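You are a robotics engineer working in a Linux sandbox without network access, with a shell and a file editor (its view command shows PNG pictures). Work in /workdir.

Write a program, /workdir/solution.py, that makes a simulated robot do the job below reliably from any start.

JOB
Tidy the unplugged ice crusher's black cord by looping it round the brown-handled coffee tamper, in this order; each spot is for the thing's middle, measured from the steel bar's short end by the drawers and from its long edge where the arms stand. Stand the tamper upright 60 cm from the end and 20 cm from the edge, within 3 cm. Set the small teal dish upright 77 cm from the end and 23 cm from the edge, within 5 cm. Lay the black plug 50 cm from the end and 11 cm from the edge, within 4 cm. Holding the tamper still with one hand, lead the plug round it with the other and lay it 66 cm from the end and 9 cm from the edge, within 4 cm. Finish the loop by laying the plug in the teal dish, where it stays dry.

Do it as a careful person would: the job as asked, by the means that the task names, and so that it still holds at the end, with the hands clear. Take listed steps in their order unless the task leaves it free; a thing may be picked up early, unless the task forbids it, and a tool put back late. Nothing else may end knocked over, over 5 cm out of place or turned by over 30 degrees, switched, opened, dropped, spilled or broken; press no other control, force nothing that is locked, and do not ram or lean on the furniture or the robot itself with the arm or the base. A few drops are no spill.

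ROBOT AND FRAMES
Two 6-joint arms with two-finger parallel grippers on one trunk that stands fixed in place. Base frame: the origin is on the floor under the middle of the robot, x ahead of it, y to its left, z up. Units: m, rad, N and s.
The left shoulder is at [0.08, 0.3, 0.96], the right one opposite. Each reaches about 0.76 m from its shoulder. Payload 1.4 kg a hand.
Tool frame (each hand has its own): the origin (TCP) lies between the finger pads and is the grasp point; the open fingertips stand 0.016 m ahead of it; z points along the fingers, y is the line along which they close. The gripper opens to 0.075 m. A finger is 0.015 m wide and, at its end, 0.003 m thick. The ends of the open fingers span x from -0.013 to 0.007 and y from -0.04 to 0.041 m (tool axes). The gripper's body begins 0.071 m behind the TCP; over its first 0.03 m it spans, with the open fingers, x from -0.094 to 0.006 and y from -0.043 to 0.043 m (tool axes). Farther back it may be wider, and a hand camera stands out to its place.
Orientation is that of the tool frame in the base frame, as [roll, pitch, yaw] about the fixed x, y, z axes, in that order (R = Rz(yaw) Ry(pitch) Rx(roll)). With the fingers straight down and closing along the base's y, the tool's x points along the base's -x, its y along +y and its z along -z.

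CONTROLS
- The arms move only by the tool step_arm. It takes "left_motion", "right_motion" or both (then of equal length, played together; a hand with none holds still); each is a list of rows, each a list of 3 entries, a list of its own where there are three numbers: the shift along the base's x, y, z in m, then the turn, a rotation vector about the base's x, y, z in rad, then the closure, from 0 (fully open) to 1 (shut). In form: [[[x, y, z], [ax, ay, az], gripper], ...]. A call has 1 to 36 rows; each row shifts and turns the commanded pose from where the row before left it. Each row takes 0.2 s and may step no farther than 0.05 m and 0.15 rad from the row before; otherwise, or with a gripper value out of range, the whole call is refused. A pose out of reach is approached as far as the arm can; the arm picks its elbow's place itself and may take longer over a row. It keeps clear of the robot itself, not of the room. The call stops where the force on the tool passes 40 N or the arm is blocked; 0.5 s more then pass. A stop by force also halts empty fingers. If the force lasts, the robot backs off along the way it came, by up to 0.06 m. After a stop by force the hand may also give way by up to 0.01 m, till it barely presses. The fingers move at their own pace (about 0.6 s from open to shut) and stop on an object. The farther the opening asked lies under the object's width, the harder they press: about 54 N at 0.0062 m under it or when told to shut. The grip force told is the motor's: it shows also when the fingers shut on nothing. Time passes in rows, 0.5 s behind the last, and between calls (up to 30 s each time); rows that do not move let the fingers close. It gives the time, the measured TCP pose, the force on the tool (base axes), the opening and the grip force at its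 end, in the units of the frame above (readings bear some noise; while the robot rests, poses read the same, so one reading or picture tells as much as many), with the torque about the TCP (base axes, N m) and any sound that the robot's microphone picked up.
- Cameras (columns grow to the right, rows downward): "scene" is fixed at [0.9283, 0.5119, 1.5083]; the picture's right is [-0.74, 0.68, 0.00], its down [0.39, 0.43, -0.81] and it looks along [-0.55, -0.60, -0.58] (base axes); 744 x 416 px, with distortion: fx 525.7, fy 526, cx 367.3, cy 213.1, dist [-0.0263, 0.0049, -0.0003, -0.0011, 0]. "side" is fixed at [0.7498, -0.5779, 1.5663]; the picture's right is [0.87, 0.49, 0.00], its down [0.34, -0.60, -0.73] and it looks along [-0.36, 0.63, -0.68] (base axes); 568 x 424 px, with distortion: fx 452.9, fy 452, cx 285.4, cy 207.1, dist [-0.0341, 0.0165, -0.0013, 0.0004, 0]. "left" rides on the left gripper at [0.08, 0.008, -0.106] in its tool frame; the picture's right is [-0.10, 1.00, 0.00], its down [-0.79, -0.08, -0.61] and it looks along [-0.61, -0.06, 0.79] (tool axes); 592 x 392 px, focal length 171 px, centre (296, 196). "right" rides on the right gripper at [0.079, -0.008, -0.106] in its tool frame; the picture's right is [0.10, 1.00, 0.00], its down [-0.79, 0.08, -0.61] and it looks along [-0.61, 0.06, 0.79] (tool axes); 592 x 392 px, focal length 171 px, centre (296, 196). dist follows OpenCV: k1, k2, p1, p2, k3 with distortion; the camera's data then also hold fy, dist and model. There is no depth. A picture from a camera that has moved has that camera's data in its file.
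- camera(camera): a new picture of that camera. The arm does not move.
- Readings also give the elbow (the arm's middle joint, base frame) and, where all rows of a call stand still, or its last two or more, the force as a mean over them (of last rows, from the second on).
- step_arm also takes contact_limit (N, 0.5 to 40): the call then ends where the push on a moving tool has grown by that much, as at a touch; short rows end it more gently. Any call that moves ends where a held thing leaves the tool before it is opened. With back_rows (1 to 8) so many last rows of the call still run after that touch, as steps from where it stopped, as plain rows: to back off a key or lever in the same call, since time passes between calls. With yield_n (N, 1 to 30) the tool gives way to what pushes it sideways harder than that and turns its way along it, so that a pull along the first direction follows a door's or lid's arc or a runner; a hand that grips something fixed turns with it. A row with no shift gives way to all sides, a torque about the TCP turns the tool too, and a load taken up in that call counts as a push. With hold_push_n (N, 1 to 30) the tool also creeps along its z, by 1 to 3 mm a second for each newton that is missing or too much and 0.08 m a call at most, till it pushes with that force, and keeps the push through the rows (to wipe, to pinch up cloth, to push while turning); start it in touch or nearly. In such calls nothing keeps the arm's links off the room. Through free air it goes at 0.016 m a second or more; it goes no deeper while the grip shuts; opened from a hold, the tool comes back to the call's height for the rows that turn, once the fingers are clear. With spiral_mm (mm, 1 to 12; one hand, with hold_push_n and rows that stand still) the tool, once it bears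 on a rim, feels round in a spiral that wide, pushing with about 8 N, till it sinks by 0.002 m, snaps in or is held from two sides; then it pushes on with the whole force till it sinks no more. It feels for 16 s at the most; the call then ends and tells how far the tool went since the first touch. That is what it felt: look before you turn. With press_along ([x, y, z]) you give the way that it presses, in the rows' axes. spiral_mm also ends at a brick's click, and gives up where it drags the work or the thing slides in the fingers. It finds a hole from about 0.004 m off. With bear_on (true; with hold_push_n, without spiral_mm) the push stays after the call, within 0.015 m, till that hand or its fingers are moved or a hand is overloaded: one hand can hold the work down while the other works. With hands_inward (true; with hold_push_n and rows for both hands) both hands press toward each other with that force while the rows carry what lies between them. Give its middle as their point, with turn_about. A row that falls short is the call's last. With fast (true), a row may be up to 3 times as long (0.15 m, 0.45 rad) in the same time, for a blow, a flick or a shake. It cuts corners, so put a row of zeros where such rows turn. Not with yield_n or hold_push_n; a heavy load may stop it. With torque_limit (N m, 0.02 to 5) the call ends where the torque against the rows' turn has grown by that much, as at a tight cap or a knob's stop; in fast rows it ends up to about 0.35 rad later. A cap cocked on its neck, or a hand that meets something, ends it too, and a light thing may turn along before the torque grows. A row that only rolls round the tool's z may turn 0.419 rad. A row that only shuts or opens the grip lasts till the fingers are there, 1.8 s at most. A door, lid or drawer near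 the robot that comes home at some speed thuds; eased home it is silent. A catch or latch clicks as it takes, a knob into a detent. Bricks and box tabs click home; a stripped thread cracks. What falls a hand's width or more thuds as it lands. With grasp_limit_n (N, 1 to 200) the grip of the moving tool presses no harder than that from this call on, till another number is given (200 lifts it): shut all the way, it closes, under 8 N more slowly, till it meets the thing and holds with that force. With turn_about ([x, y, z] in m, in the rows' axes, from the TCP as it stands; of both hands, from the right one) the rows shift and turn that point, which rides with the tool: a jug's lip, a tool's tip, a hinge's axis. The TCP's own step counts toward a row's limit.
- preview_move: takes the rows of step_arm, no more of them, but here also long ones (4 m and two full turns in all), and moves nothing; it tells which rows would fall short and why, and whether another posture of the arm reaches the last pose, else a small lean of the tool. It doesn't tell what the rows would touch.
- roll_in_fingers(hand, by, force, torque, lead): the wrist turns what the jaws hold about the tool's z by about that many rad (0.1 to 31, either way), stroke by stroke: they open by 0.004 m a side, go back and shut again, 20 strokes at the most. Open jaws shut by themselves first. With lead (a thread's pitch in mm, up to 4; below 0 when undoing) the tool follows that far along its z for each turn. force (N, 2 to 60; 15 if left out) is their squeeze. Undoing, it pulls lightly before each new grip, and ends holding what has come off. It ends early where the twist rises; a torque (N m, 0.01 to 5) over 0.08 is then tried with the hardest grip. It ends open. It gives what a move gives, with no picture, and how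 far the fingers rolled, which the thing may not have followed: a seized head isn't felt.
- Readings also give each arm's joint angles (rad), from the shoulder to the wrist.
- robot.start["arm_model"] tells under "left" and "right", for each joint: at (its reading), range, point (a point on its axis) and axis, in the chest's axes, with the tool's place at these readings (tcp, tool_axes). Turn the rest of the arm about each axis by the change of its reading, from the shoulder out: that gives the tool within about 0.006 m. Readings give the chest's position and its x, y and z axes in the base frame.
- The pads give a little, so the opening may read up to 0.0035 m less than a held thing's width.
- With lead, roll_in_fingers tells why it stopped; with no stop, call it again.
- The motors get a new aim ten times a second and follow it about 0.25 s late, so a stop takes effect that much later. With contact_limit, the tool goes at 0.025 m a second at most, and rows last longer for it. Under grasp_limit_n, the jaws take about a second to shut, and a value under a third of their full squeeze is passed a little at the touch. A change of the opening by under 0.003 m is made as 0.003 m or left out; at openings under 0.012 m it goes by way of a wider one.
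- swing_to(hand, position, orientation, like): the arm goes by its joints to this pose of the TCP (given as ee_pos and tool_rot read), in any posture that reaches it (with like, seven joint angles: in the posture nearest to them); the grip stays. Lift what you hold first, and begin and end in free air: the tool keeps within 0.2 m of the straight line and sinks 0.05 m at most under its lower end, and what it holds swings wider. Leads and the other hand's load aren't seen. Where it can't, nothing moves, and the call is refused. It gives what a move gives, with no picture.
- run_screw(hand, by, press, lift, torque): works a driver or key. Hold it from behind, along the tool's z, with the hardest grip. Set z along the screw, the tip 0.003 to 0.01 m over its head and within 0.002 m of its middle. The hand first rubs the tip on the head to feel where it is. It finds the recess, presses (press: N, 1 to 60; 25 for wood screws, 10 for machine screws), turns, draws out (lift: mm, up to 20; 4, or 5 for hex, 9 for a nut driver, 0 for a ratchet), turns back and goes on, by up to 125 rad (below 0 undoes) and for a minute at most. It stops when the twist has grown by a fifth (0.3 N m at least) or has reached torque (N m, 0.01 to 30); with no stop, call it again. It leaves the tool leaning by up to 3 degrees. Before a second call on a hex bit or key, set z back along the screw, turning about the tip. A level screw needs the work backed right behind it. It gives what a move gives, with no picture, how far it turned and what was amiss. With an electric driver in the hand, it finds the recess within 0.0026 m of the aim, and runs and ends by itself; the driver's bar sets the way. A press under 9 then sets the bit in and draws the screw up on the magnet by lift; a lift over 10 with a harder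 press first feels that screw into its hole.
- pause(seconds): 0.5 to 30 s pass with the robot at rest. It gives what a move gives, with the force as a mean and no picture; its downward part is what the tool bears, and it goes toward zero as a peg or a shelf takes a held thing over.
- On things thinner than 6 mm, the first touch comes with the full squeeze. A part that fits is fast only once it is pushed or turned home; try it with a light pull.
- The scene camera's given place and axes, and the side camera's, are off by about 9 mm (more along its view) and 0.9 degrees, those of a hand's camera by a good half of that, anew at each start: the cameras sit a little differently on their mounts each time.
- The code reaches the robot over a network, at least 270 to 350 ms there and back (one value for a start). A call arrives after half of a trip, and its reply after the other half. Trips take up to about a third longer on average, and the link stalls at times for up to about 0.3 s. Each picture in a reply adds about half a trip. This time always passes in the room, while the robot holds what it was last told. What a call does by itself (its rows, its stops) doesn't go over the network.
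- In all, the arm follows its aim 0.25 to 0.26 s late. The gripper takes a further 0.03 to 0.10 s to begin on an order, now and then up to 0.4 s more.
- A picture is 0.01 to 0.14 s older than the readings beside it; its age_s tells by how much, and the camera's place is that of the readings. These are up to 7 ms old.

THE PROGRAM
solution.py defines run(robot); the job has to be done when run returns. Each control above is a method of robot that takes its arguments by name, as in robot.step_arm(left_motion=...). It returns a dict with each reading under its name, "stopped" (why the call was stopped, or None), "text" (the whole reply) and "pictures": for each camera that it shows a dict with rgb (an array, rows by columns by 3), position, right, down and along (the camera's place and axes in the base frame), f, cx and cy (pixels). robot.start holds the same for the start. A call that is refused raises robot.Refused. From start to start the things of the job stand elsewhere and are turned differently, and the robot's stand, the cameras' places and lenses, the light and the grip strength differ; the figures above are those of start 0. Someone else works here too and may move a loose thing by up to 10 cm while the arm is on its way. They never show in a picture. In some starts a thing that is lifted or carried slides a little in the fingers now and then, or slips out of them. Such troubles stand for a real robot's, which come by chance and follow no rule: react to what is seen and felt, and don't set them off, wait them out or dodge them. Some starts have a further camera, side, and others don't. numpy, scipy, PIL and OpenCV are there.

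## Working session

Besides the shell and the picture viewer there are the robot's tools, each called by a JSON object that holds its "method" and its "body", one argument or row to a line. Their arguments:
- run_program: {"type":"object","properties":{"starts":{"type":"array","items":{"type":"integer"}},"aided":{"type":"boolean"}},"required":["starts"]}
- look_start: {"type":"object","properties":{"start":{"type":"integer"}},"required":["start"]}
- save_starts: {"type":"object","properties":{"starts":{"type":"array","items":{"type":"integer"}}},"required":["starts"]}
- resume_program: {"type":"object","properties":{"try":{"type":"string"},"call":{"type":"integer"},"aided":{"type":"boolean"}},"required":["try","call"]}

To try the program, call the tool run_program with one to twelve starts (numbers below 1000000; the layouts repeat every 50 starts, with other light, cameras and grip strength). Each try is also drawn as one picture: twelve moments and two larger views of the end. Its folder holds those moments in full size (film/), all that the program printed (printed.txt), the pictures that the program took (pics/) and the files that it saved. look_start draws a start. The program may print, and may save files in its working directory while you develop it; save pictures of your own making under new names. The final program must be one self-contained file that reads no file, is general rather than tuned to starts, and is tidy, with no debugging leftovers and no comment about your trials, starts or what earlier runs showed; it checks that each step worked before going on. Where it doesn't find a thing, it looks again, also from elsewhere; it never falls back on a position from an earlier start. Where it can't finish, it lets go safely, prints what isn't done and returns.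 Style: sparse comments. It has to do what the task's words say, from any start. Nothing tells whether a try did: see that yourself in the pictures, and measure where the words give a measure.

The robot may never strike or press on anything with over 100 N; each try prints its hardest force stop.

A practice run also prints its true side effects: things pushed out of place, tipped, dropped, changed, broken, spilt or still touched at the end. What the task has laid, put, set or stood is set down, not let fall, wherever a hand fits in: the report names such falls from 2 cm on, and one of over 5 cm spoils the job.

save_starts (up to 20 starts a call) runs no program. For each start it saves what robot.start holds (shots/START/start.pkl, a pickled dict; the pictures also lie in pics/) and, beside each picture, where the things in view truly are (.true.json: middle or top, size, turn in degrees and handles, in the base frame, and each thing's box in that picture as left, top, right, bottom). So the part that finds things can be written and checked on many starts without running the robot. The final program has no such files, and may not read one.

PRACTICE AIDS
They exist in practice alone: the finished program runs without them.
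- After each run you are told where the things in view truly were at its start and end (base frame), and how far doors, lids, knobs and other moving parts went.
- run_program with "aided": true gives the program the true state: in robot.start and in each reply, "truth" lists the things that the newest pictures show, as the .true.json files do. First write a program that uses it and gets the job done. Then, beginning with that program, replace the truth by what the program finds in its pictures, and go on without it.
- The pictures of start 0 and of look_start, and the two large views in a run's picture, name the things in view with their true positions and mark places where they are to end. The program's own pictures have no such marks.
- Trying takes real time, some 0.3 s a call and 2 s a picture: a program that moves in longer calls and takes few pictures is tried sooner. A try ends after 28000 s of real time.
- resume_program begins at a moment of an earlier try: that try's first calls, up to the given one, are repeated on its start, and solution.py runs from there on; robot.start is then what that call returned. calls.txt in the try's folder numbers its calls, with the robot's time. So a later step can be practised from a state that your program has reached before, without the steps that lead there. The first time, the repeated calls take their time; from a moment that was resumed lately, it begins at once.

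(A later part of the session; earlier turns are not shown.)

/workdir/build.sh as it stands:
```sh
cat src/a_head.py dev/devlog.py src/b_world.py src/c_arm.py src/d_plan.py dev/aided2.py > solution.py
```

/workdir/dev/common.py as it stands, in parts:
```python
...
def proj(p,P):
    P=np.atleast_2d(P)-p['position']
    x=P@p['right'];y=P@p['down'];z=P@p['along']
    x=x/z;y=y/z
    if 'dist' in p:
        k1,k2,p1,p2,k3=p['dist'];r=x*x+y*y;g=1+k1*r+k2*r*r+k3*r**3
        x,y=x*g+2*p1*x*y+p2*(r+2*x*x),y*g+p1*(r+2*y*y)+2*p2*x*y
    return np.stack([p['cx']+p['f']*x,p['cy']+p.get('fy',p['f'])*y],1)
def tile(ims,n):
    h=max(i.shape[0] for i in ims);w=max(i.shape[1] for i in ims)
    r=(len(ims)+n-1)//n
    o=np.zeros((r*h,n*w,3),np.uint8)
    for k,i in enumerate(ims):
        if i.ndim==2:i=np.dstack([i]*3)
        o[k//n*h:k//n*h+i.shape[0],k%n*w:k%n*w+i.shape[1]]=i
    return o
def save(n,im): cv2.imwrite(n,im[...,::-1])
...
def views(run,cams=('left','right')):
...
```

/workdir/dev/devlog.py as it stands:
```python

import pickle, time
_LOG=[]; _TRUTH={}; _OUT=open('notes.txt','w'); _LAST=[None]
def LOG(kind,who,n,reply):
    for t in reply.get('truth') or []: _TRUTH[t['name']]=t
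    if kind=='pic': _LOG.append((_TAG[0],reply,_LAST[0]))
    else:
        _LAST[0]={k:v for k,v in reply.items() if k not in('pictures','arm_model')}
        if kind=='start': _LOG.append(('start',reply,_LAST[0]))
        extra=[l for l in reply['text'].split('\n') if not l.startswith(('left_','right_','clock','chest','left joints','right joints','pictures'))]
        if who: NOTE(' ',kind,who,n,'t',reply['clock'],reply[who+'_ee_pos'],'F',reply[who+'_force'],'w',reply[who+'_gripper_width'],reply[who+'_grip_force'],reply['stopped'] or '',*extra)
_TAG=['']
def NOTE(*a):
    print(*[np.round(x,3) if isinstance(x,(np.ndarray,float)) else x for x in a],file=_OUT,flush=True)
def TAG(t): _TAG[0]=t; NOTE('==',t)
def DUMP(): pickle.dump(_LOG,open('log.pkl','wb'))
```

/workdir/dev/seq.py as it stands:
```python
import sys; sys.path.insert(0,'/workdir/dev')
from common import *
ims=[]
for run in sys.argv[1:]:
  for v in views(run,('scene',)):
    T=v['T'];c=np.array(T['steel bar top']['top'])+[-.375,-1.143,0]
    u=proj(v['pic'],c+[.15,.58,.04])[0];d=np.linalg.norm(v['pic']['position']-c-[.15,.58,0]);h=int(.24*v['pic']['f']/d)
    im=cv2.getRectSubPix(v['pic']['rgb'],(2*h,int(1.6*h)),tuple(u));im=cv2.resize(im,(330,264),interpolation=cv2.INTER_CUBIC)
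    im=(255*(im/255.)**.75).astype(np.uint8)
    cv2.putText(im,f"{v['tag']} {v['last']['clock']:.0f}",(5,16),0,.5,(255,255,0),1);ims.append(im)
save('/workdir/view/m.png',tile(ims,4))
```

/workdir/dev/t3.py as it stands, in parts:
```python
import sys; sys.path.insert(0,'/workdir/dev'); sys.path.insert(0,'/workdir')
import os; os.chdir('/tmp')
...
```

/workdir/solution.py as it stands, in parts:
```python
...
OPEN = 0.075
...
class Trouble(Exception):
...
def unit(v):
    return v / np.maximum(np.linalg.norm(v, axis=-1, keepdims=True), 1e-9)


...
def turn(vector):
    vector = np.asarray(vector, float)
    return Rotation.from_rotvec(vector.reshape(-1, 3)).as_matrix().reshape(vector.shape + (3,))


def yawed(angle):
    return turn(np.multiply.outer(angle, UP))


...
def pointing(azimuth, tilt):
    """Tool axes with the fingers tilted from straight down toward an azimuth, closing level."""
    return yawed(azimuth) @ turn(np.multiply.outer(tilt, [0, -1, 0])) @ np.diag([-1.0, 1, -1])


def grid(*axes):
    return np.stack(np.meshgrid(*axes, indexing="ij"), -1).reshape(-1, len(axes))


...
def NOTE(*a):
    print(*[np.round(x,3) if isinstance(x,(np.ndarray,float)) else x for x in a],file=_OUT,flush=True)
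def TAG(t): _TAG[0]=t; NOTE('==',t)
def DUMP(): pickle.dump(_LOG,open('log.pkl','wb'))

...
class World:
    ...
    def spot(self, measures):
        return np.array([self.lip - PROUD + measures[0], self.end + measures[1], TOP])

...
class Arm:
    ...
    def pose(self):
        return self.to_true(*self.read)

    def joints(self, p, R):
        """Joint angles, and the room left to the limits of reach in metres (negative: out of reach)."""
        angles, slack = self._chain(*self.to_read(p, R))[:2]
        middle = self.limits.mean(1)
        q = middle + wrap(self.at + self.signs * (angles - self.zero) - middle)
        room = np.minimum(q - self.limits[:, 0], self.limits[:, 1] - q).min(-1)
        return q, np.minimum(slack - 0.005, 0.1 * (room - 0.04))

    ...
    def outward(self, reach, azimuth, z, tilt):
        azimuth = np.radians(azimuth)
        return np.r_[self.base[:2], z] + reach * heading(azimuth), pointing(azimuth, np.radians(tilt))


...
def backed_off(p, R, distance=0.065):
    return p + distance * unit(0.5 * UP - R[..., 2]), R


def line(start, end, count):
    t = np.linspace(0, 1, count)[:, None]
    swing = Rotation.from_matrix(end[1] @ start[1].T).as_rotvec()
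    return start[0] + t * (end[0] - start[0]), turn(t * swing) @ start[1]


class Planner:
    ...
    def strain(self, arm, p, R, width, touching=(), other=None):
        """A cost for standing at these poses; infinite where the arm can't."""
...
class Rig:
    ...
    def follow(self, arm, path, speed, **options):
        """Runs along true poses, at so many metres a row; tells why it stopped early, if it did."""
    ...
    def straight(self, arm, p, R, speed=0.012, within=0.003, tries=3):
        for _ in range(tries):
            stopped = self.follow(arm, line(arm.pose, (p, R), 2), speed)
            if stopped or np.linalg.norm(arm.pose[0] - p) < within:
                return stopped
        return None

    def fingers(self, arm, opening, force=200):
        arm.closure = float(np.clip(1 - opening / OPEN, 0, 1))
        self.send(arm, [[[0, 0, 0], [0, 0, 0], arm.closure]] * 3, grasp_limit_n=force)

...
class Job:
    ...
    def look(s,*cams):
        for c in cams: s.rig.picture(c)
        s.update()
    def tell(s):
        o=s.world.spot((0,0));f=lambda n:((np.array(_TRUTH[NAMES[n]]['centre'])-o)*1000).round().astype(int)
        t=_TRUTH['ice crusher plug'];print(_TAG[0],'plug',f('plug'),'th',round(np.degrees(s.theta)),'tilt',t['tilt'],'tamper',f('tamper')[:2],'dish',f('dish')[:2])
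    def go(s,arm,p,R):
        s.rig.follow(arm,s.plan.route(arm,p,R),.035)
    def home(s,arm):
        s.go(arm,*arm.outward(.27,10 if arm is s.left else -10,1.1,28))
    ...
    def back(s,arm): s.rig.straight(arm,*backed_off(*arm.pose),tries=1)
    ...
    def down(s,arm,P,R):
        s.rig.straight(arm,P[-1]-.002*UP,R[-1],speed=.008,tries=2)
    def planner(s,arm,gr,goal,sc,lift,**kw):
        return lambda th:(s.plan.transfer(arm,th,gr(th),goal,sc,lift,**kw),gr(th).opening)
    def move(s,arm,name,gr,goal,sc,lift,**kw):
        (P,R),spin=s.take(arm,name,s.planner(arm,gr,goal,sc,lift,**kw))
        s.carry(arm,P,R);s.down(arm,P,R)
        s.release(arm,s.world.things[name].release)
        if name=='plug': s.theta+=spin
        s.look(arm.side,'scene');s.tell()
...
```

View /workdir/view/m.png

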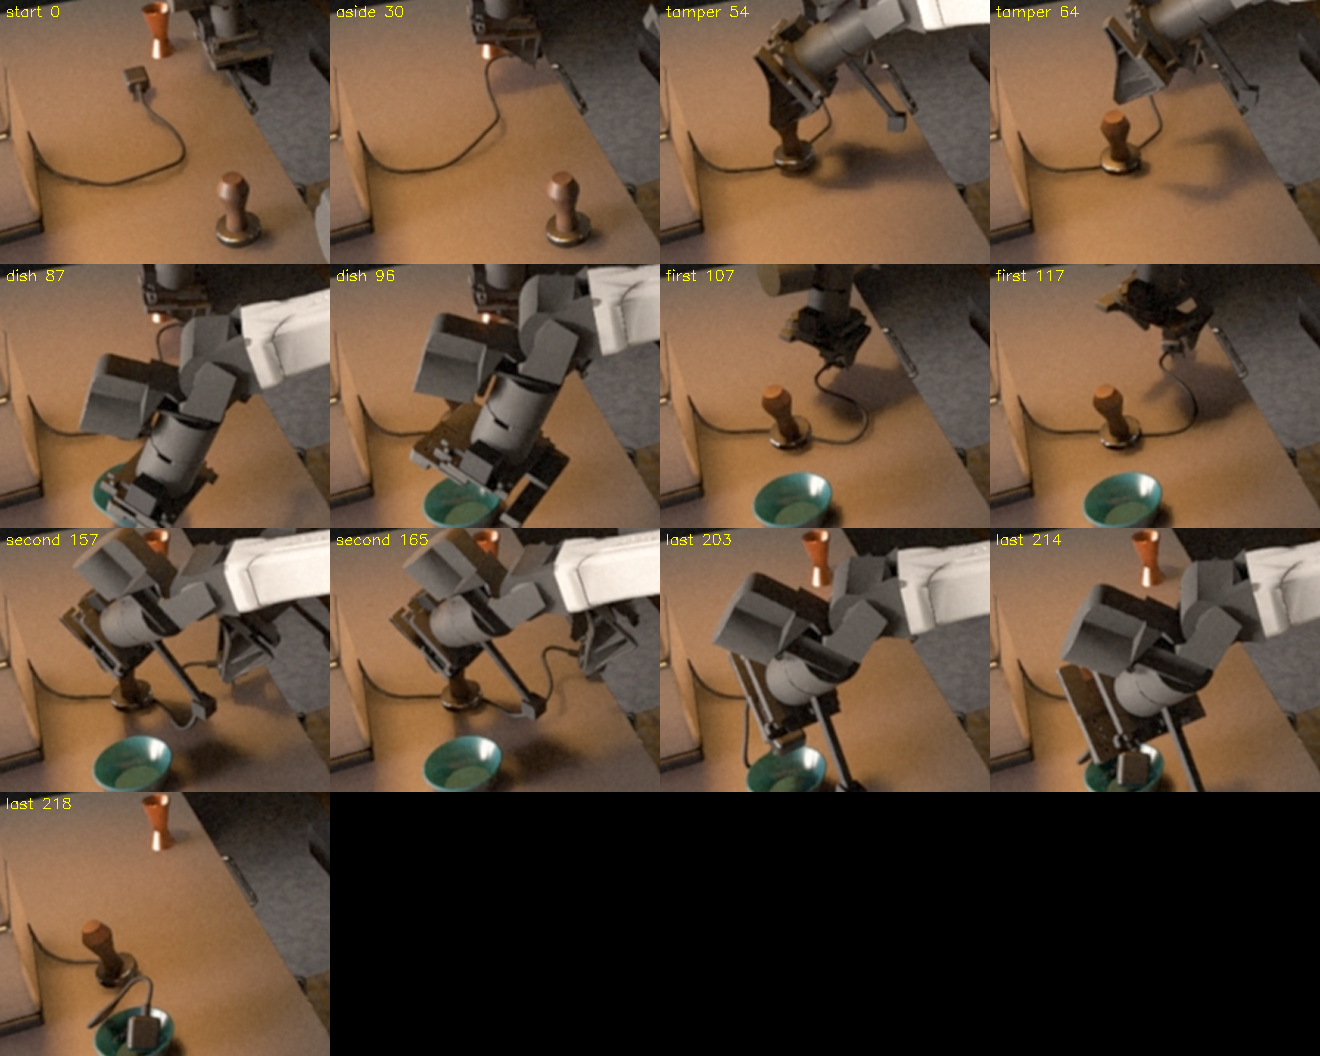

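```bash
cd /workdir && cat > dev/exp1.py <<'E'
class Exp(Job):
    def lay(s,arm,xy,th,k=1.):
        TAG(f'{xy} {th}');goal=s.world.spot(xy)
        try: (P,R),spin=s.take(arm,'plug',s.planner(arm,plug_grasps,goal,lambda sp:k*(s.theta+sp-np.radians(th))**2,(.012,.012)))
        except Trouble as e: print(e);return
        s.carry(arm,P,R);s.down(arm,P,R);s.theta+=spin;s.look('scene','side');s.tell()
        s.release(arm,OPEN);s.look('scene','side');s.tell()
    def take(s,arm,name,planner,force=200):
        plan,opening=planner(s.world.things[name])
        if plan is None: raise Trouble('no plan')
        cost,(P,R),spin=plan
        s.go(arm,*backed_off(P[0],R[0]));s.rig.fingers(arm,opening);s.rig.straight(arm,P[0],R[0]);s.rig.fingers(arm,0,force)
        return (P+arm.pose[0]-P[0],R),spin
    def carry(s,arm,P,R):
        s.rig.straight(arm,P[1],R[1],tries=1);s.rig.follow(arm,(P[2:-1],R[2:-1]),.015)
    def release(s,arm,opening):
        s.rig.fingers(arm,opening); s.back(arm)
    def run(s):
        w=s.world;L,Rr=s.left,s.right
        for a in(L,Rr):
            s.rig.straight(a,a.pose[0]*[1,1,0]+[0,0,max(.97,a.pose[0][2])],a.pose[1],.03,tries=1); s.go(a,*a.outward(.3,-10 if a is L else 0,1.11,30))
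        TAG('survey');s.look('left','right','scene','side');s.tell();p0=(w.things['plug'].at-w.spot((0,0)))[:2].round(3);t0=round(np.degrees(s.theta))
        s.move(L,'tamper',tamper_grasps,w.spot((.07,1.1)),lambda sp:.1*sp**2,(.05,.05));s.home(L)
        s.lay(Rr,(.11,.5),t0);s.lay(Rr,(.11,.5),t0-30);s.lay(Rr,(.06,.38),t0);s.lay(Rr,(.2,.42),t0);s.lay(Rr,tuple(p0),t0)
        s.lay(Rr,(.09,.66),t0-40);s.home(Rr);s.lay(L,(.23,.77),t0-90,.2);s.home(L);s.look('scene','side','left')
def run(robot):
    try: Exp(robot).run()
    except Trouble as e: print('TROUBLE',e)
    finally: DUMP()
E
sh build.sh; cat dev/exp1.py >> solution.py
```

```text
(no output)
```

{"method": "run_program", "body": {
  "starts": [0],
  "aided": true
}}

```text
start 0: the program ran to its end; ended at 201 s after 134 calls; force stops 0; side effects: none; picture: runs/010_start0/film.png
truly, at the start (base frame, m): coffee tamper middle [0.514, -0.041, 0.944], turned 91.0 degrees; steel bar top top [0.83, 0.45, 0.9], turned -90.0 degrees; olive dish middle [0.598, 0.223, 0.918], turned -88.0 degrees; ice crusher plug middle [0.594, -0.268, 0.921], turned 154.0 degrees; copper jigger middle [0.55, -0.4, 0.943], turned 90.0 degrees; ice crusher cord middle [0.671, -0.119, 0.913]; spoon drawer middle [0.673, -0.4, 0.722], slid to 0.0 (shut 0.0, open 0.46); ice maker flap middle [0.441, 0.665, 0.671], turned to -0.0 degrees (shut 0.0, open 95.0); juice cupboard door middle [0.46, 0.139, 0.474], turned to 0.0 degrees (shut 0.0, open 105.0)
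truly, at the end (base frame, m): coffee tamper middle [0.524, 0.402, 0.944], turned 92.0 degrees; steel bar top top [0.83, 0.45, 0.9], turned -90.0 degrees; olive dish middle [0.598, 0.223, 0.918], turned -88.0 degrees; ice crusher plug middle [0.579, 0.108, 0.921], turned 57.0 degrees; copper jigger middle [0.55, -0.4, 0.943], turned 90.0 degrees
truly, parts that move: spoon drawer slides from 0 (shut) to 460 (open) mm: 0 at the start, 0 to 0 on the way, 0 at the end; ice maker flap turns from 0 (shut) to 95 (open) degrees: -0 at the start, -0 to -0 on the way, -0 at the end; juice cupboard door turns from 0 (shut) to 105 (open) degrees: 0 at the start, 0 to 0 on the way, 0 at the end; napkin drawer slides from 0 (shut) to 460 (open) mm: 0 at the start, 0 to 0 on the way, 0 at the end
survey plug [139 425  21] th 64 tilt 7 tamper [ 59 652] dish [143 916]
survey plug [139 425  21] th 64 tilt 7 tamper [  69 1095] dish [143 916]
(0.11, 0.5) 64 plug [110 497  22] th 59 tilt 7 tamper [  69 1095] dish [143 916]
(0.11, 0.5) 64 plug [109 493  21] th 49 tilt 4 tamper [  69 1095] dish [143 916]
(0.11, 0.5) 34 plug [112 497  24] th 32 tilt 5 tamper [  69 1095] dish [143 916]
(0.11, 0.5) 34 plug [112 493  21] th 48 tilt 5 tamper [  69 1095] dish [143 916]
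(0.06, 0.38) 64 plug [ 56 386  22] th 76 tilt 6 tamper [  69 1095] dish [143 916]
(0.06, 0.38) 64 plug [ 61 392  21] th 43 tilt 10 tamper [  69 1095] dish [143 916]
(0.2, 0.42) 64 plug [203 419  23] th 28 tilt 13 tamper [  69 1095] dish [143 916]
(0.2, 0.42) 64 plug [204 419  21] th 82 tilt 8 tamper [  69 1095] dish [143 916]
(np.float64(0.139), np.float64(0.425)) 64 plug [144 424  22] th 70 tilt 8 tamper [  69 1095] dish [143 916]
(np.float64(0.139), np.float64(0.425)) 64 plug [144 424  21] th 63 tilt 8 tamper [  69 1095] dish [143 916]
(0.09, 0.66) 24 plug [ 99 653  24] th -2 tilt 23 tamper [  69 1095] dish [143 916]
(0.09, 0.66) 24 plug [ 80 638  21] th 1 tilt 6 tamper [  69 1095] dish [143 916]
(0.23, 0.77) -26 plug [232 769  22] th -17 tilt 7 tamper [  69 1095] dish [143 916]
(0.23, 0.77) -26 plug [124 801  21] th -33 tilt 6 tamper [  69 1095] dish [143 916]
```

```bash
cd /workdir; python dev/seq.py 010_start0
```

```text
(no output)
```

View /workdir/view/m.png

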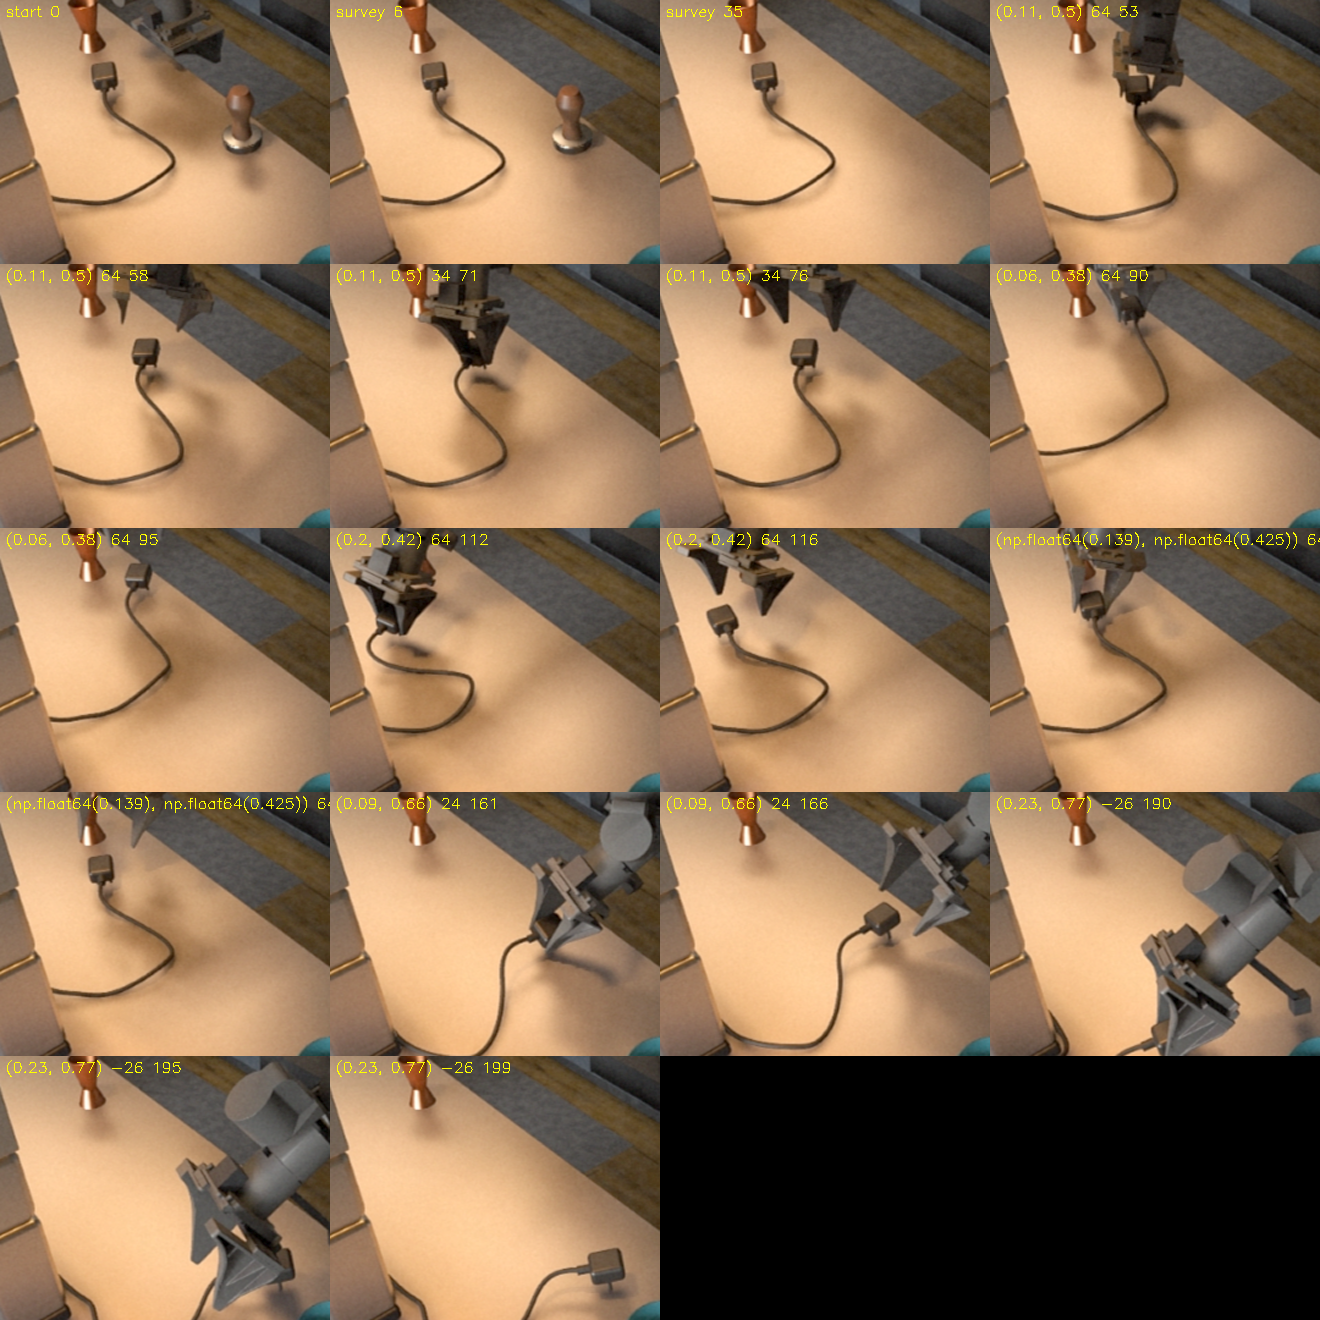

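```bash
cd /workdir && cat > dev/seq.py <<'E'
import sys; sys.path.insert(0,'/workdir/dev')
from common import *
ims=[]
cams=sys.argv[1].split(',');sel=None
for run in sys.argv[2:]:
  if ':' in run: run,sel=run.split(':');sel=[int(x) for x in sel.split(',')]
  for k,v in enumerate(views(run,cams)):
    if sel and k not in sel: continue
    T=v['T'];c=np.array(T['steel bar top']['top'])+[-.375,-1.143,0]
    u=proj(v['pic'],c+[.2,.62,.04])[0];d=np.linalg.norm(v['pic']['position']-c-[.2,.62,0]);h=int(.25*v['pic']['f']/d)
    im=cv2.getRectSubPix(v['pic']['rgb'],(2*h,int(1.6*h)),tuple(u));im=cv2.resize(im,(330,264),interpolation=cv2.INTER_CUBIC)
    im=(255*(im/255.)**.75).astype(np.uint8)
    cv2.putText(im,f"{k} {v['tag'][:22]} {v['last']['clock']:.0f}",(5,16),0,.5,(255,255,0),1);ims.append(im)
save('/workdir/view/m.png',tile(ims,4))
E
python dev/seq.py side 010_start0:0,3,7,9,13,14,15,16
```

```text
(no output)
```

View /workdir/view/m.png

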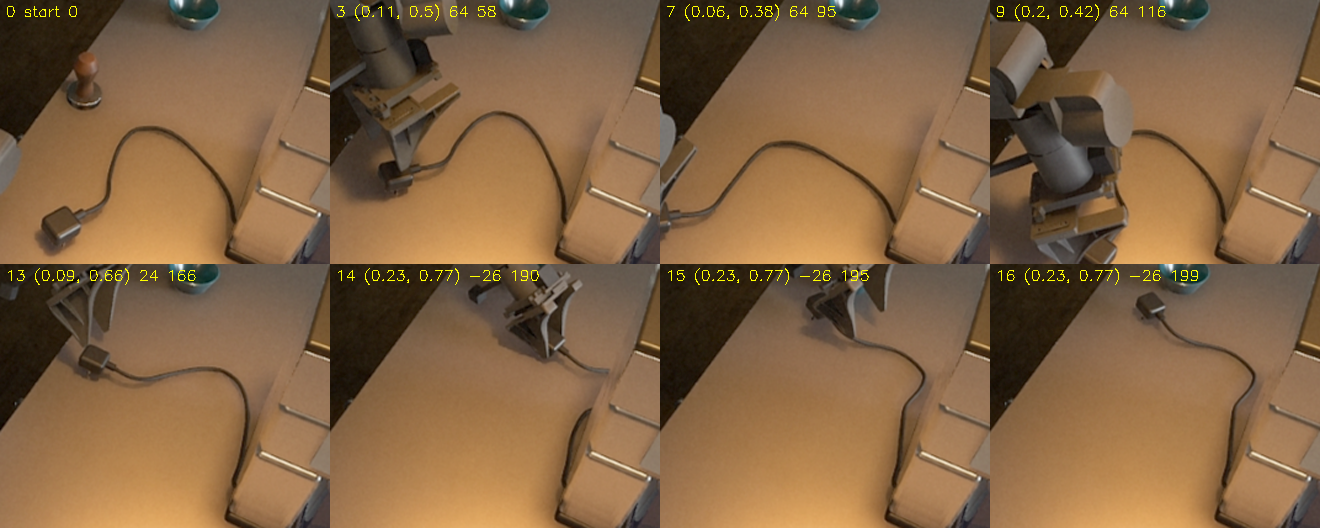

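```bash
cd /workdir && cat > dev/exp2.py <<'E'
class Exp(Job):
    def run(s):
        w=s.world;L,A=s.left,s.right
        for a in(L,A):
            s.rig.straight(a,a.pose[0]*[1,1,0]+[0,0,max(.97,a.pose[0][2])],a.pose[1],.03,tries=1); s.go(a,*a.outward(.3,-10 if a is L else 0,1.11,30))
        s.look('left','right');o=w.spot((0,0));anchor=o+[.325,.523,.05];apex=o+[.15,.62,.006];pl=w.things['plug'].middle
        u=unit(anchor-pl);al=np.arctan2(u[1],u[0])
        R=pointing(al,np.radians(25));p=apex+[0,0,.012]
        s.go(A,p+[0,0,.06],R);s.rig.fingers(A,.05);s.rig.straight(A,p+[0,0,.025],R);TAG('above');s.look('right','scene')
        print(s.rig.follow(A,line(A.pose,(p-[0,0,.02],R),2),.005,contact_limit=8),A.pose[0]-o)
        s.rig.follow(A,line(A.pose,(A.pose[0]+[0,0,.001],R),2),.005)
        s.rig.fingers(A,0);print('w',A.width);TAG('pinched');s.look('right','scene')
        p=A.pose[0]
        def at(a,h):
            Y=yawed(-np.radians(30)*a/180)
            return anchor+Y@turn(u*np.radians(a))@(p-anchor),Y@turn(u*np.radians(h))@pointing(al,np.radians(25+30*np.sin(np.radians(a))))
        def arc(a0,a1,h0,h1):
            P=[at(a,h) for a,h in zip(np.linspace(a0,a1,8),np.linspace(h0,h1,8))]
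            print(a1,s.rig.follow(A,(np.array([x[0] for x in P]),np.array([x[1] for x in P])),.015),A.width);TAG(f'arc {a1}');s.look('scene','side');s.tell()
        arc(0,45,0,25);arc(45,90,25,45)
        s.rig.fingers(A,.016);TAG('loose');s.look('scene','side')
        arc(90,90,45,-10);s.rig.fingers(A,0)
        arc(90,130,-10,20);arc(130,165,20,40)
        s.rig.fingers(A,.05);TAG('let go');s.look('scene','side');s.back(A);s.home(A);TAG('end');s.look('scene','side','right','left');s.tell()
def run(robot):
    try: Exp(robot).run()
    except Trouble as e: print('TROUBLE',e)
    finally: DUMP()
E
sh build.sh; cat dev/exp2.py >> solution.py
```

```text
(no output)
```

{"method": "run_program", "body": {
  "starts": [9],
  "aided": true
}}

```text
start 9: the program ran to its end; ended at 56 s after 44 calls; force stops 0; side effects: none; picture: runs/011_start9/film.png
truly, at the start (base frame, m): coffee tamper middle [0.464, 0.089, 0.944], turned 176.0 degrees; steel bar top top [0.73, 0.45, 0.9], turned -90.0 degrees; olive dish middle [0.41, 0.3, 0.918], turned 99.0 degrees; ice crusher plug middle [0.515, -0.277, 0.921], turned -179.0 degrees; copper jigger middle [0.45, -0.4, 0.943], turned 90.0 degrees; ice crusher cord middle [0.562, -0.123, 0.915]; spoon drawer middle [0.573, -0.4, 0.722], slid to 0.0 (shut 0.0, open 0.46); ice maker flap middle [0.341, 0.665, 0.671], turned to -0.0 degrees (shut 0.0, open 95.0); juice cupboard door middle [0.36, 0.139, 0.474], turned to 0.0 degrees (shut 0.0, open 105.0)
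truly, at the end (base frame, m): coffee tamper middle [0.464, 0.089, 0.944], turned 176.0 degrees; steel bar top top [0.73, 0.45, 0.9], turned -90.0 degrees; olive dish middle [0.41, 0.3, 0.918], turned 99.0 degrees; ice crusher plug middle [0.512, -0.259, 0.916], turned 169.0 degrees; copper jigger middle [0.45, -0.4, 0.943], turned 90.0 degrees; ice crusher cord middle [0.571, -0.141, 0.998]; teaspoon middle [0.442, -0.275, 0.692], turned -78.0 degrees
truly, parts that move: spoon drawer slides from 0 (shut) to 460 (open) mm: 0 at the start, 0 to 0 on the way, 0 at the end; ice maker flap turns from 0 (shut) to 95 (open) degrees: -0 at the start, -0 to -0 on the way, -0 at the end; juice cupboard door turns from 0 (shut) to 105 (open) degrees: 0 at the start, 0 to 0 on the way, 0 at the end
stopped in row 8 (right hand): the force on the tool changed by as much as was asked; the commanded pose now lies on the row's line, as far along as the tool got [0.1486 0.62   0.0201]
w 0.0045
45 None 0.0045
arc 45 plug [160 423  20] th 85 tilt 26 tamper [109 782] dish [ 55 993]
90 None 0.0045
arc 90 plug [156 433  19] th 67 tilt 63 tamper [109 782] dish [ 55 993]
90 None 0.0154
arc 90 plug [157 434  16] th 79 tilt 45 tamper [109 782] dish [ 55 993]
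130 None 0.0
arc 130 plug [157 434  16] th 79 tilt 45 tamper [109 782] dish [ 55 993]
165 None 0.0
arc 165 plug [157 434  16] th 79 tilt 45 tamper [109 782] dish [ 55 993]
end plug [157 434  16] th 79 tilt 45 tamper [109 782] dish [ 55 993]
```

```bash
cd /workdir; python dev/seq.py scene 011_start9
```

```text
(no output)
```

View /workdir/view/m.png

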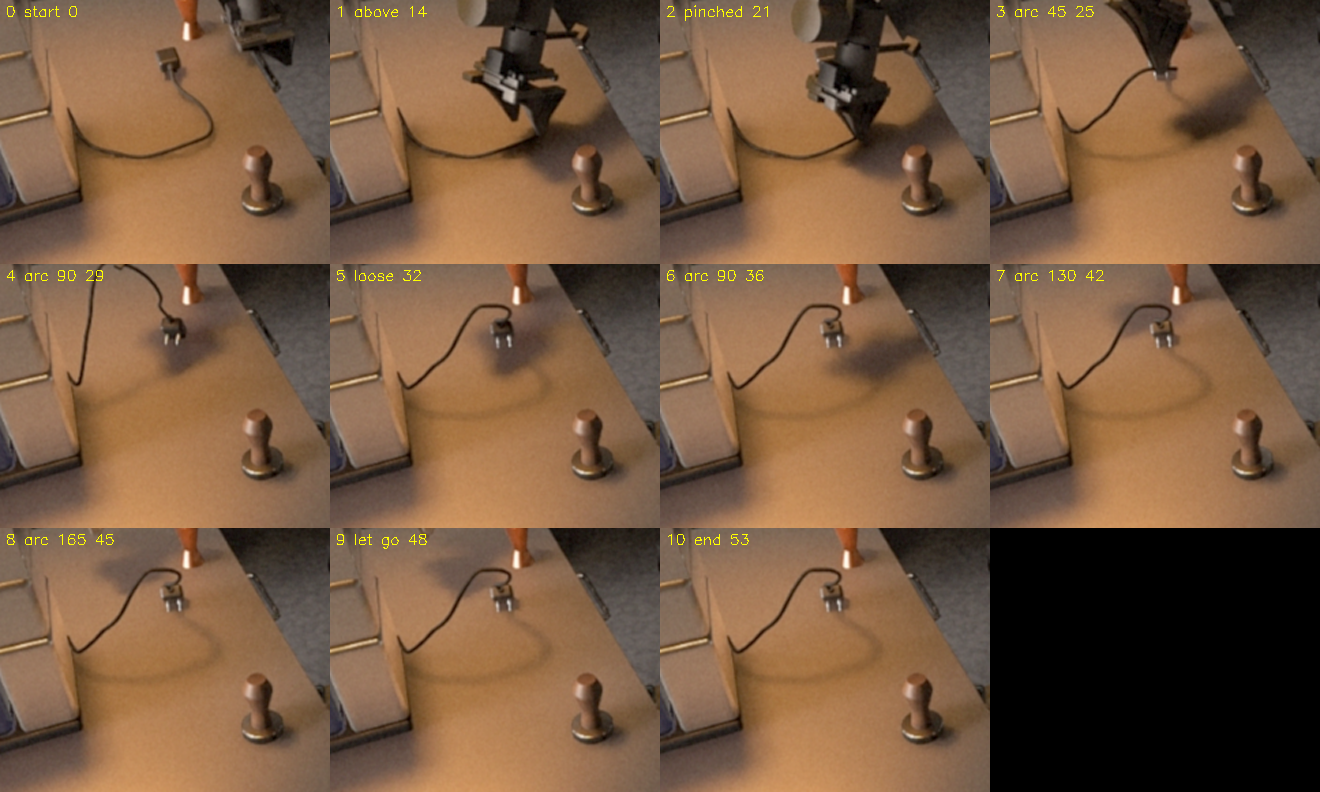

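```bash
cd /workdir && python - <<'E'
s=open('dev/exp2.py').read()
a=s.index("        arc(0,45,0,25)");b=s.index("        s.rig.fingers(A,.05);TAG('let go')")
s=s[:a]+"        arc(0,90,0,45);arc(90,130,45,60);arc(130,165,60,50)\n"+s[b:]
s=s.replace("s.look('scene','side')","s.look('scene')").replace("TAG('above');s.look('right','scene')","").replace("TAG('pinched');s.look('right','scene')","").replace("s.look('left','right');o=","o=")
open('dev/exp2.py','w').write(s)
E
sh build.sh; cat dev/exp2.py >> solution.py
```

```text
(no output)
```

{"method": "run_program", "body": {
  "starts": [9],
  "aided": true
}}

```text
start 9: the program ran to its end; ended at 39 s after 24 calls; force stops 0; side effects: none; picture: runs/012_start9/film.png
truly, at the start (base frame, m): coffee tamper middle [0.464, 0.089, 0.944], turned 176.0 degrees; steel bar top top [0.73, 0.45, 0.9], turned -90.0 degrees; olive dish middle [0.41, 0.3, 0.918], turned 99.0 degrees; ice crusher plug middle [0.515, -0.277, 0.921], turned -179.0 degrees; copper jigger middle [0.45, -0.4, 0.943], turned 90.0 degrees; ice crusher cord middle [0.562, -0.123, 0.915]; spoon drawer middle [0.573, -0.4, 0.722], slid to 0.0 (shut 0.0, open 0.46); ice maker flap middle [0.341, 0.665, 0.671], turned to -0.0 degrees (shut 0.0, open 95.0); juice cupboard door middle [0.36, 0.139, 0.474], turned to 0.0 degrees (shut 0.0, open 105.0)
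truly, at the end (base frame, m): coffee tamper middle [0.464, 0.089, 0.944], turned 176.0 degrees; steel bar top top [0.73, 0.45, 0.9], turned -90.0 degrees; olive dish middle [0.41, 0.3, 0.918], turned 99.0 degrees; ice crusher plug middle [0.497, -0.276, 0.924], turned 176.0 degrees; copper jigger middle [0.45, -0.4, 0.943], turned 90.0 degrees; ice crusher cord middle [0.601, -0.232, 1.02]; teaspoon middle [0.442, -0.275, 0.692], turned -78.0 degrees
truly, parts that move: spoon drawer slides from 0 (shut) to 460 (open) mm: 0 at the start, 0 to 0 on the way, 0 at the end; ice maker flap turns from 0 (shut) to 95 (open) degrees: -0 at the start, -0 to -0 on the way, -0 at the end; juice cupboard door turns from 0 (shut) to 105 (open) degrees: 0 at the start, 0 to 0 on the way, 0 at the end
stopped in row 7 (right hand): the force on the tool changed by as much as was asked; the commanded pose now lies on the row's line, as far along as the tool got [0.1493 0.6201 0.0201]
w 0.0048
90 None 0.0048
arc 90 plug [154 424  17] th 70 tilt 52 tamper [109 782] dish [ 55 993]
130 None 0.0045
arc 130 plug [151 416  20] th 58 tilt 90 tamper [109 782] dish [ 55 993]
165 None 0.0045
arc 165 plug [138 421  20] th 74 tilt 90 tamper [109 782] dish [ 55 993]
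end plug [142 417  24] th 86 tilt 90 tamper [109 782] dish [ 55 993]
```

```bash
cd /workdir; python dev/seq.py scene,side 012_start9
```

```text
(no output)
```

View /workdir/view/m.png

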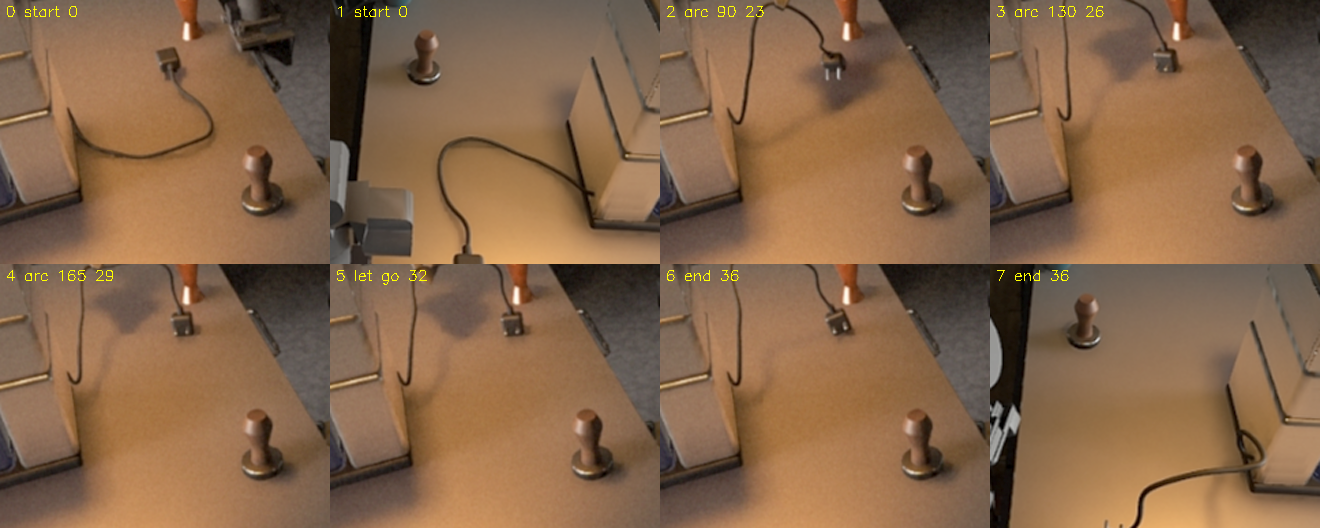

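```bash
cd /workdir && python - <<'E'
import sys; sys.path.insert(0,'dev')
from common import *
V=views('012',('scene','side','left','right'))
for v in V:
    T=v['T'];c=np.array(T['steel bar top']['top'])+[-.375,-1.143,0]
    if v['cam']=='scene': print(v['tag'],((np.array(T['ice crusher cord']['corners'])-c)*1000).round().astype(int).tolist(),T['ice crusher cord']['top_z'],T['ice crusher plug'])
ims=[v['pic']['rgb'] if v['cam'] in('scene','side') else v['pic']['rgb'][::-1,::-1] for v in V[-4:]]
save('view/m.png',tile(ims,2))
E
tail -14 runs/012_start9/notes.txt
```

```text
start [[135, 609, 9], [159, 447, 28], [325, 523, 50], [230, 628, 5]] 0.95 {'name': 'ice crusher plug', 'centre': [0.515, -0.277, 0.921], 'size': [0.036, 0.04, 0.043], 'yaw': -179.0, 'tilt': 8, 'foot_top_z': [0.897, 0.945]}
arc 90 [[169, 497, 120], [157, 433, 48], [325, 523, 50], [302, 560, 61]] 1.099 {'name': 'ice crusher plug', 'centre': [0.509, -0.269, 0.917], 'size': [0.036, 0.04, 0.043], 'yaw': 160.0, 'tilt': 52, 'foot_top_z': [0.888, 0.946]}
arc 130 [[145, 406, 50], [149, 404, 70], [325, 523, 50], [310, 545, 46]] 1.088 {'name': 'ice crusher plug', 'centre': [0.506, -0.277, 0.92], 'size': [0.036, 0.04, 0.043], 'yaw': 148.0, 'tilt': 90, 'foot_top_z': [0.9, 0.94]}
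arc 165 [[135, 410, 50], [237, 385, 139], [325, 523, 50], [313, 543, 41]] 1.046 {'name': 'ice crusher plug', 'centre': [0.493, -0.272, 0.92], 'size': [0.036, 0.04, 0.043], 'yaw': 164.0, 'tilt': 90, 'foot_top_z': [0.9, 0.94]}
let go [[135, 410, 50], [138, 409, 63], [325, 523, 50], [311, 546, 44]] 1.057 {'name': 'ice crusher plug', 'centre': [0.493, -0.272, 0.92], 'size': [0.036, 0.04, 0.043], 'yaw': 164.0, 'tilt': 90, 'foot_top_z': [0.9, 0.94]}
end [[148, 405, 53], [155, 404, 65], [325, 523, 50], [309, 546, 50]] 1.078 {'name': 'ice crusher plug', 'centre': [0.497, -0.276, 0.924], 'size': [0.036, 0.04, 0.043], 'yaw': 176.0, 'tilt': 90, 'foot_top_z': [0.9, 0.947]}
  step right 9 t 15.3 [0.5043, -0.0729, 0.9201] F [-2.2, -0.1, -0.5] w 0.05 0.0 stopped in row 7 (right hand): the force on the tool changed by as much as was asked; the commanded pose now lies on the row's line, as far along as the tool got stopped in row 7 (right hand): the force on the tool changed by as much as was asked; the commanded pose now lies on the row's line, as far along as the tool got
  step right 1 t 16.4 [0.5042, -0.0726, 0.9201] F [-3.3, -1.4, -0.4] w 0.05 0.1 
  step right 3 t 18.3 [0.5053, -0.0722, 0.9222] F [-4.7, -2.3, -0.2] w 0.005 52.1 
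  step right 18 t 22.8 [0.5622, -0.1817, 1.1033] F [-8.1, 2.6, -5.9] w 0.005 51.7 
== arc 90
  step right 9 t 26.1 [0.5956, -0.279, 1.0934] F [-8.7, 7.0, -5.1] w 0.004 51.7 
== arc 130
  step right 8 t 28.8 [0.5937, -0.3231, 1.0523] F [-1.7, 4.8, -1.5] w 0.004 52.9  right hand out of reach, approached as far as the arm can: row 6 (row 6: the arm can't take that pose from this posture; short by 0.011 m and 0.035 rad)
== arc 165
  step right 3 t 31.6 [0.5939, -0.3129, 1.047] F [4.8, -0.8, 0.7] w 0.05 0.1  right hand out of reach, approached as far as the arm can: row 1 (row 1: the arm can't take that pose from this posture; short by 0.0 m and 0.052 rad)
== let go
  step right 6 t 33.2 [0.5928, -0.3174, 1.052] F [1.8, -0.3, -1.0] w 0.05 0.1  right hand out of reach, approached as far as the arm can: row 1 (row 1: the arm can't take that pose from this posture; short by 0.028 m and 0.0 rad)
  step right 9 t 35.9 [0.3282, -0.3479, 1.0995] F [3.5, -1.2, 4.3] w 0.05 0.0 
== end
```

View /workdir/view/m.png

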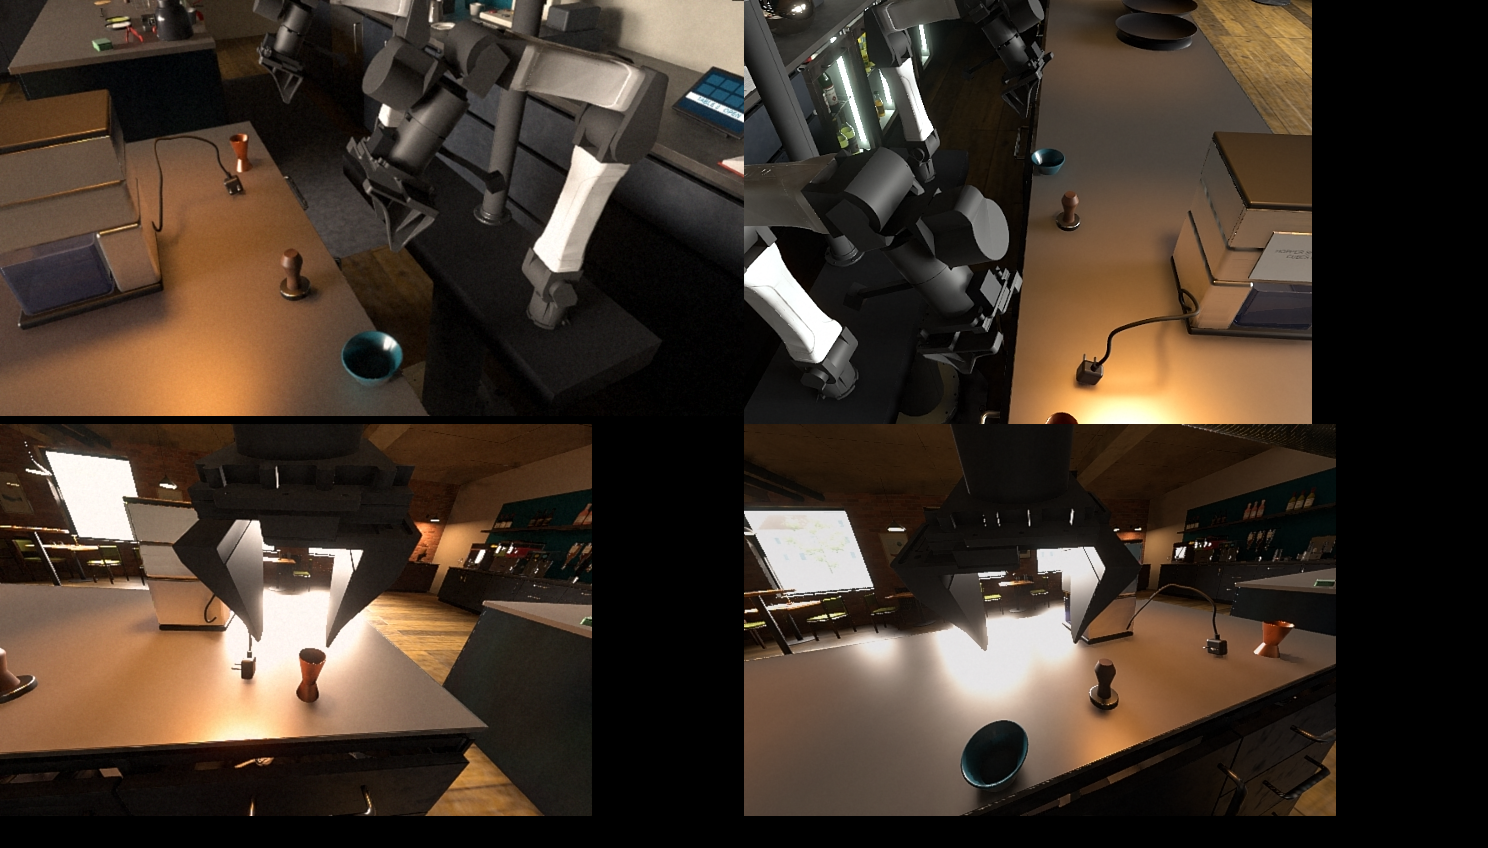

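```bash
cd /workdir && cat > dev/exp2.py <<'E'
def fit_path(plan,arm,P,wish,width,q0=None):
    d=np.radians(grid(np.arange(-60,61,12),np.arange(-48,49,12),np.arange(-60,61,12)))
    out=[];q=q0
    for p,W in zip(P,wish):
        R=turn(d)@W;pp=np.tile(p,(len(R),1))
        c=(d**2).sum(1)+plan.strain(arm,pp,R,width,('plug',))
        j=arm.joints(pp,R)[0]
        if q is not None: c+=1.5*((j-q)**2).sum(1)
        k=c.argmin();NOTE('fit',c[k],np.degrees(d[k]),np.degrees(j[k]).round());out.append(R[k]);q=j[k]
    return np.array(P),np.array(out)
class Exp(Job):
    def run(s):
        w=s.world;L,A=s.left,s.right
        for a in(L,A):
            s.rig.straight(a,a.pose[0]*[1,1,0]+[0,0,max(.97,a.pose[0][2])],a.pose[1],.03,tries=1); s.go(a,*a.outward(.3,-10 if a is L else 0,1.11,30))
        o=w.spot((0,0));anchor=o+[.312,.545,.044];apex=o+[.15,.62,.006];pl=w.things['plug'].middle
        u=unit(anchor-pl);al=np.arctan2(u[1],u[0])
        R=pointing(al,np.radians(35));p=apex+[0,0,.012]
        s.go(A,p+[0,0,.06],R);s.rig.fingers(A,.05);s.rig.straight(A,p+[0,0,.025],R)
        print(s.rig.follow(A,line(A.pose,(p-[0,0,.02],R),2),.005,contact_limit=8)[:10],A.pose[0]-o)
        s.rig.fingers(A,0);print('w',A.width)
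        p=A.pose[0]
        def at(a,h,deep=0):
            Y=yawed(-np.radians(35)*a/180);v=p-anchor;v=v-(v-u*(v@u))*(.1*np.sin(np.radians(a))+deep)
            return anchor+Y@turn(u*np.radians(a))@v,Y@turn(u*np.radians(h))@R
        def arc(a0,a1,h0,h1,deep=0):
            P=[at(a,h,deep) for a,h in zip(np.linspace(a0,a1,8),np.linspace(h0,h1,8))]
            path=fit_path(s.plan,A,[x[0] for x in P],[x[1] for x in P],.02,A.joints(*A.pose)[0])
            print(a1,s.rig.follow(A,path,.015),A.width);TAG(f'arc {a1}');s.look('scene');s.tell()
        arc(0,120,0,90)
        s.rig.fingers(A,.016)
        arc(120,120,90,-20,.06);s.rig.fingers(A,0)
        arc(120,165,-20,30,.06)
        s.rig.fingers(A,.05);TAG('let go');s.look('scene');s.back(A);s.home(A);TAG('end');s.look('scene','side','right','left');s.tell()
def run(robot):
    try: Exp(robot).run()
    except Trouble as e: print('TROUBLE',e)
    finally: DUMP()
E
sh build.sh; cat dev/exp2.py >> solution.py
```

```text
(no output)
```

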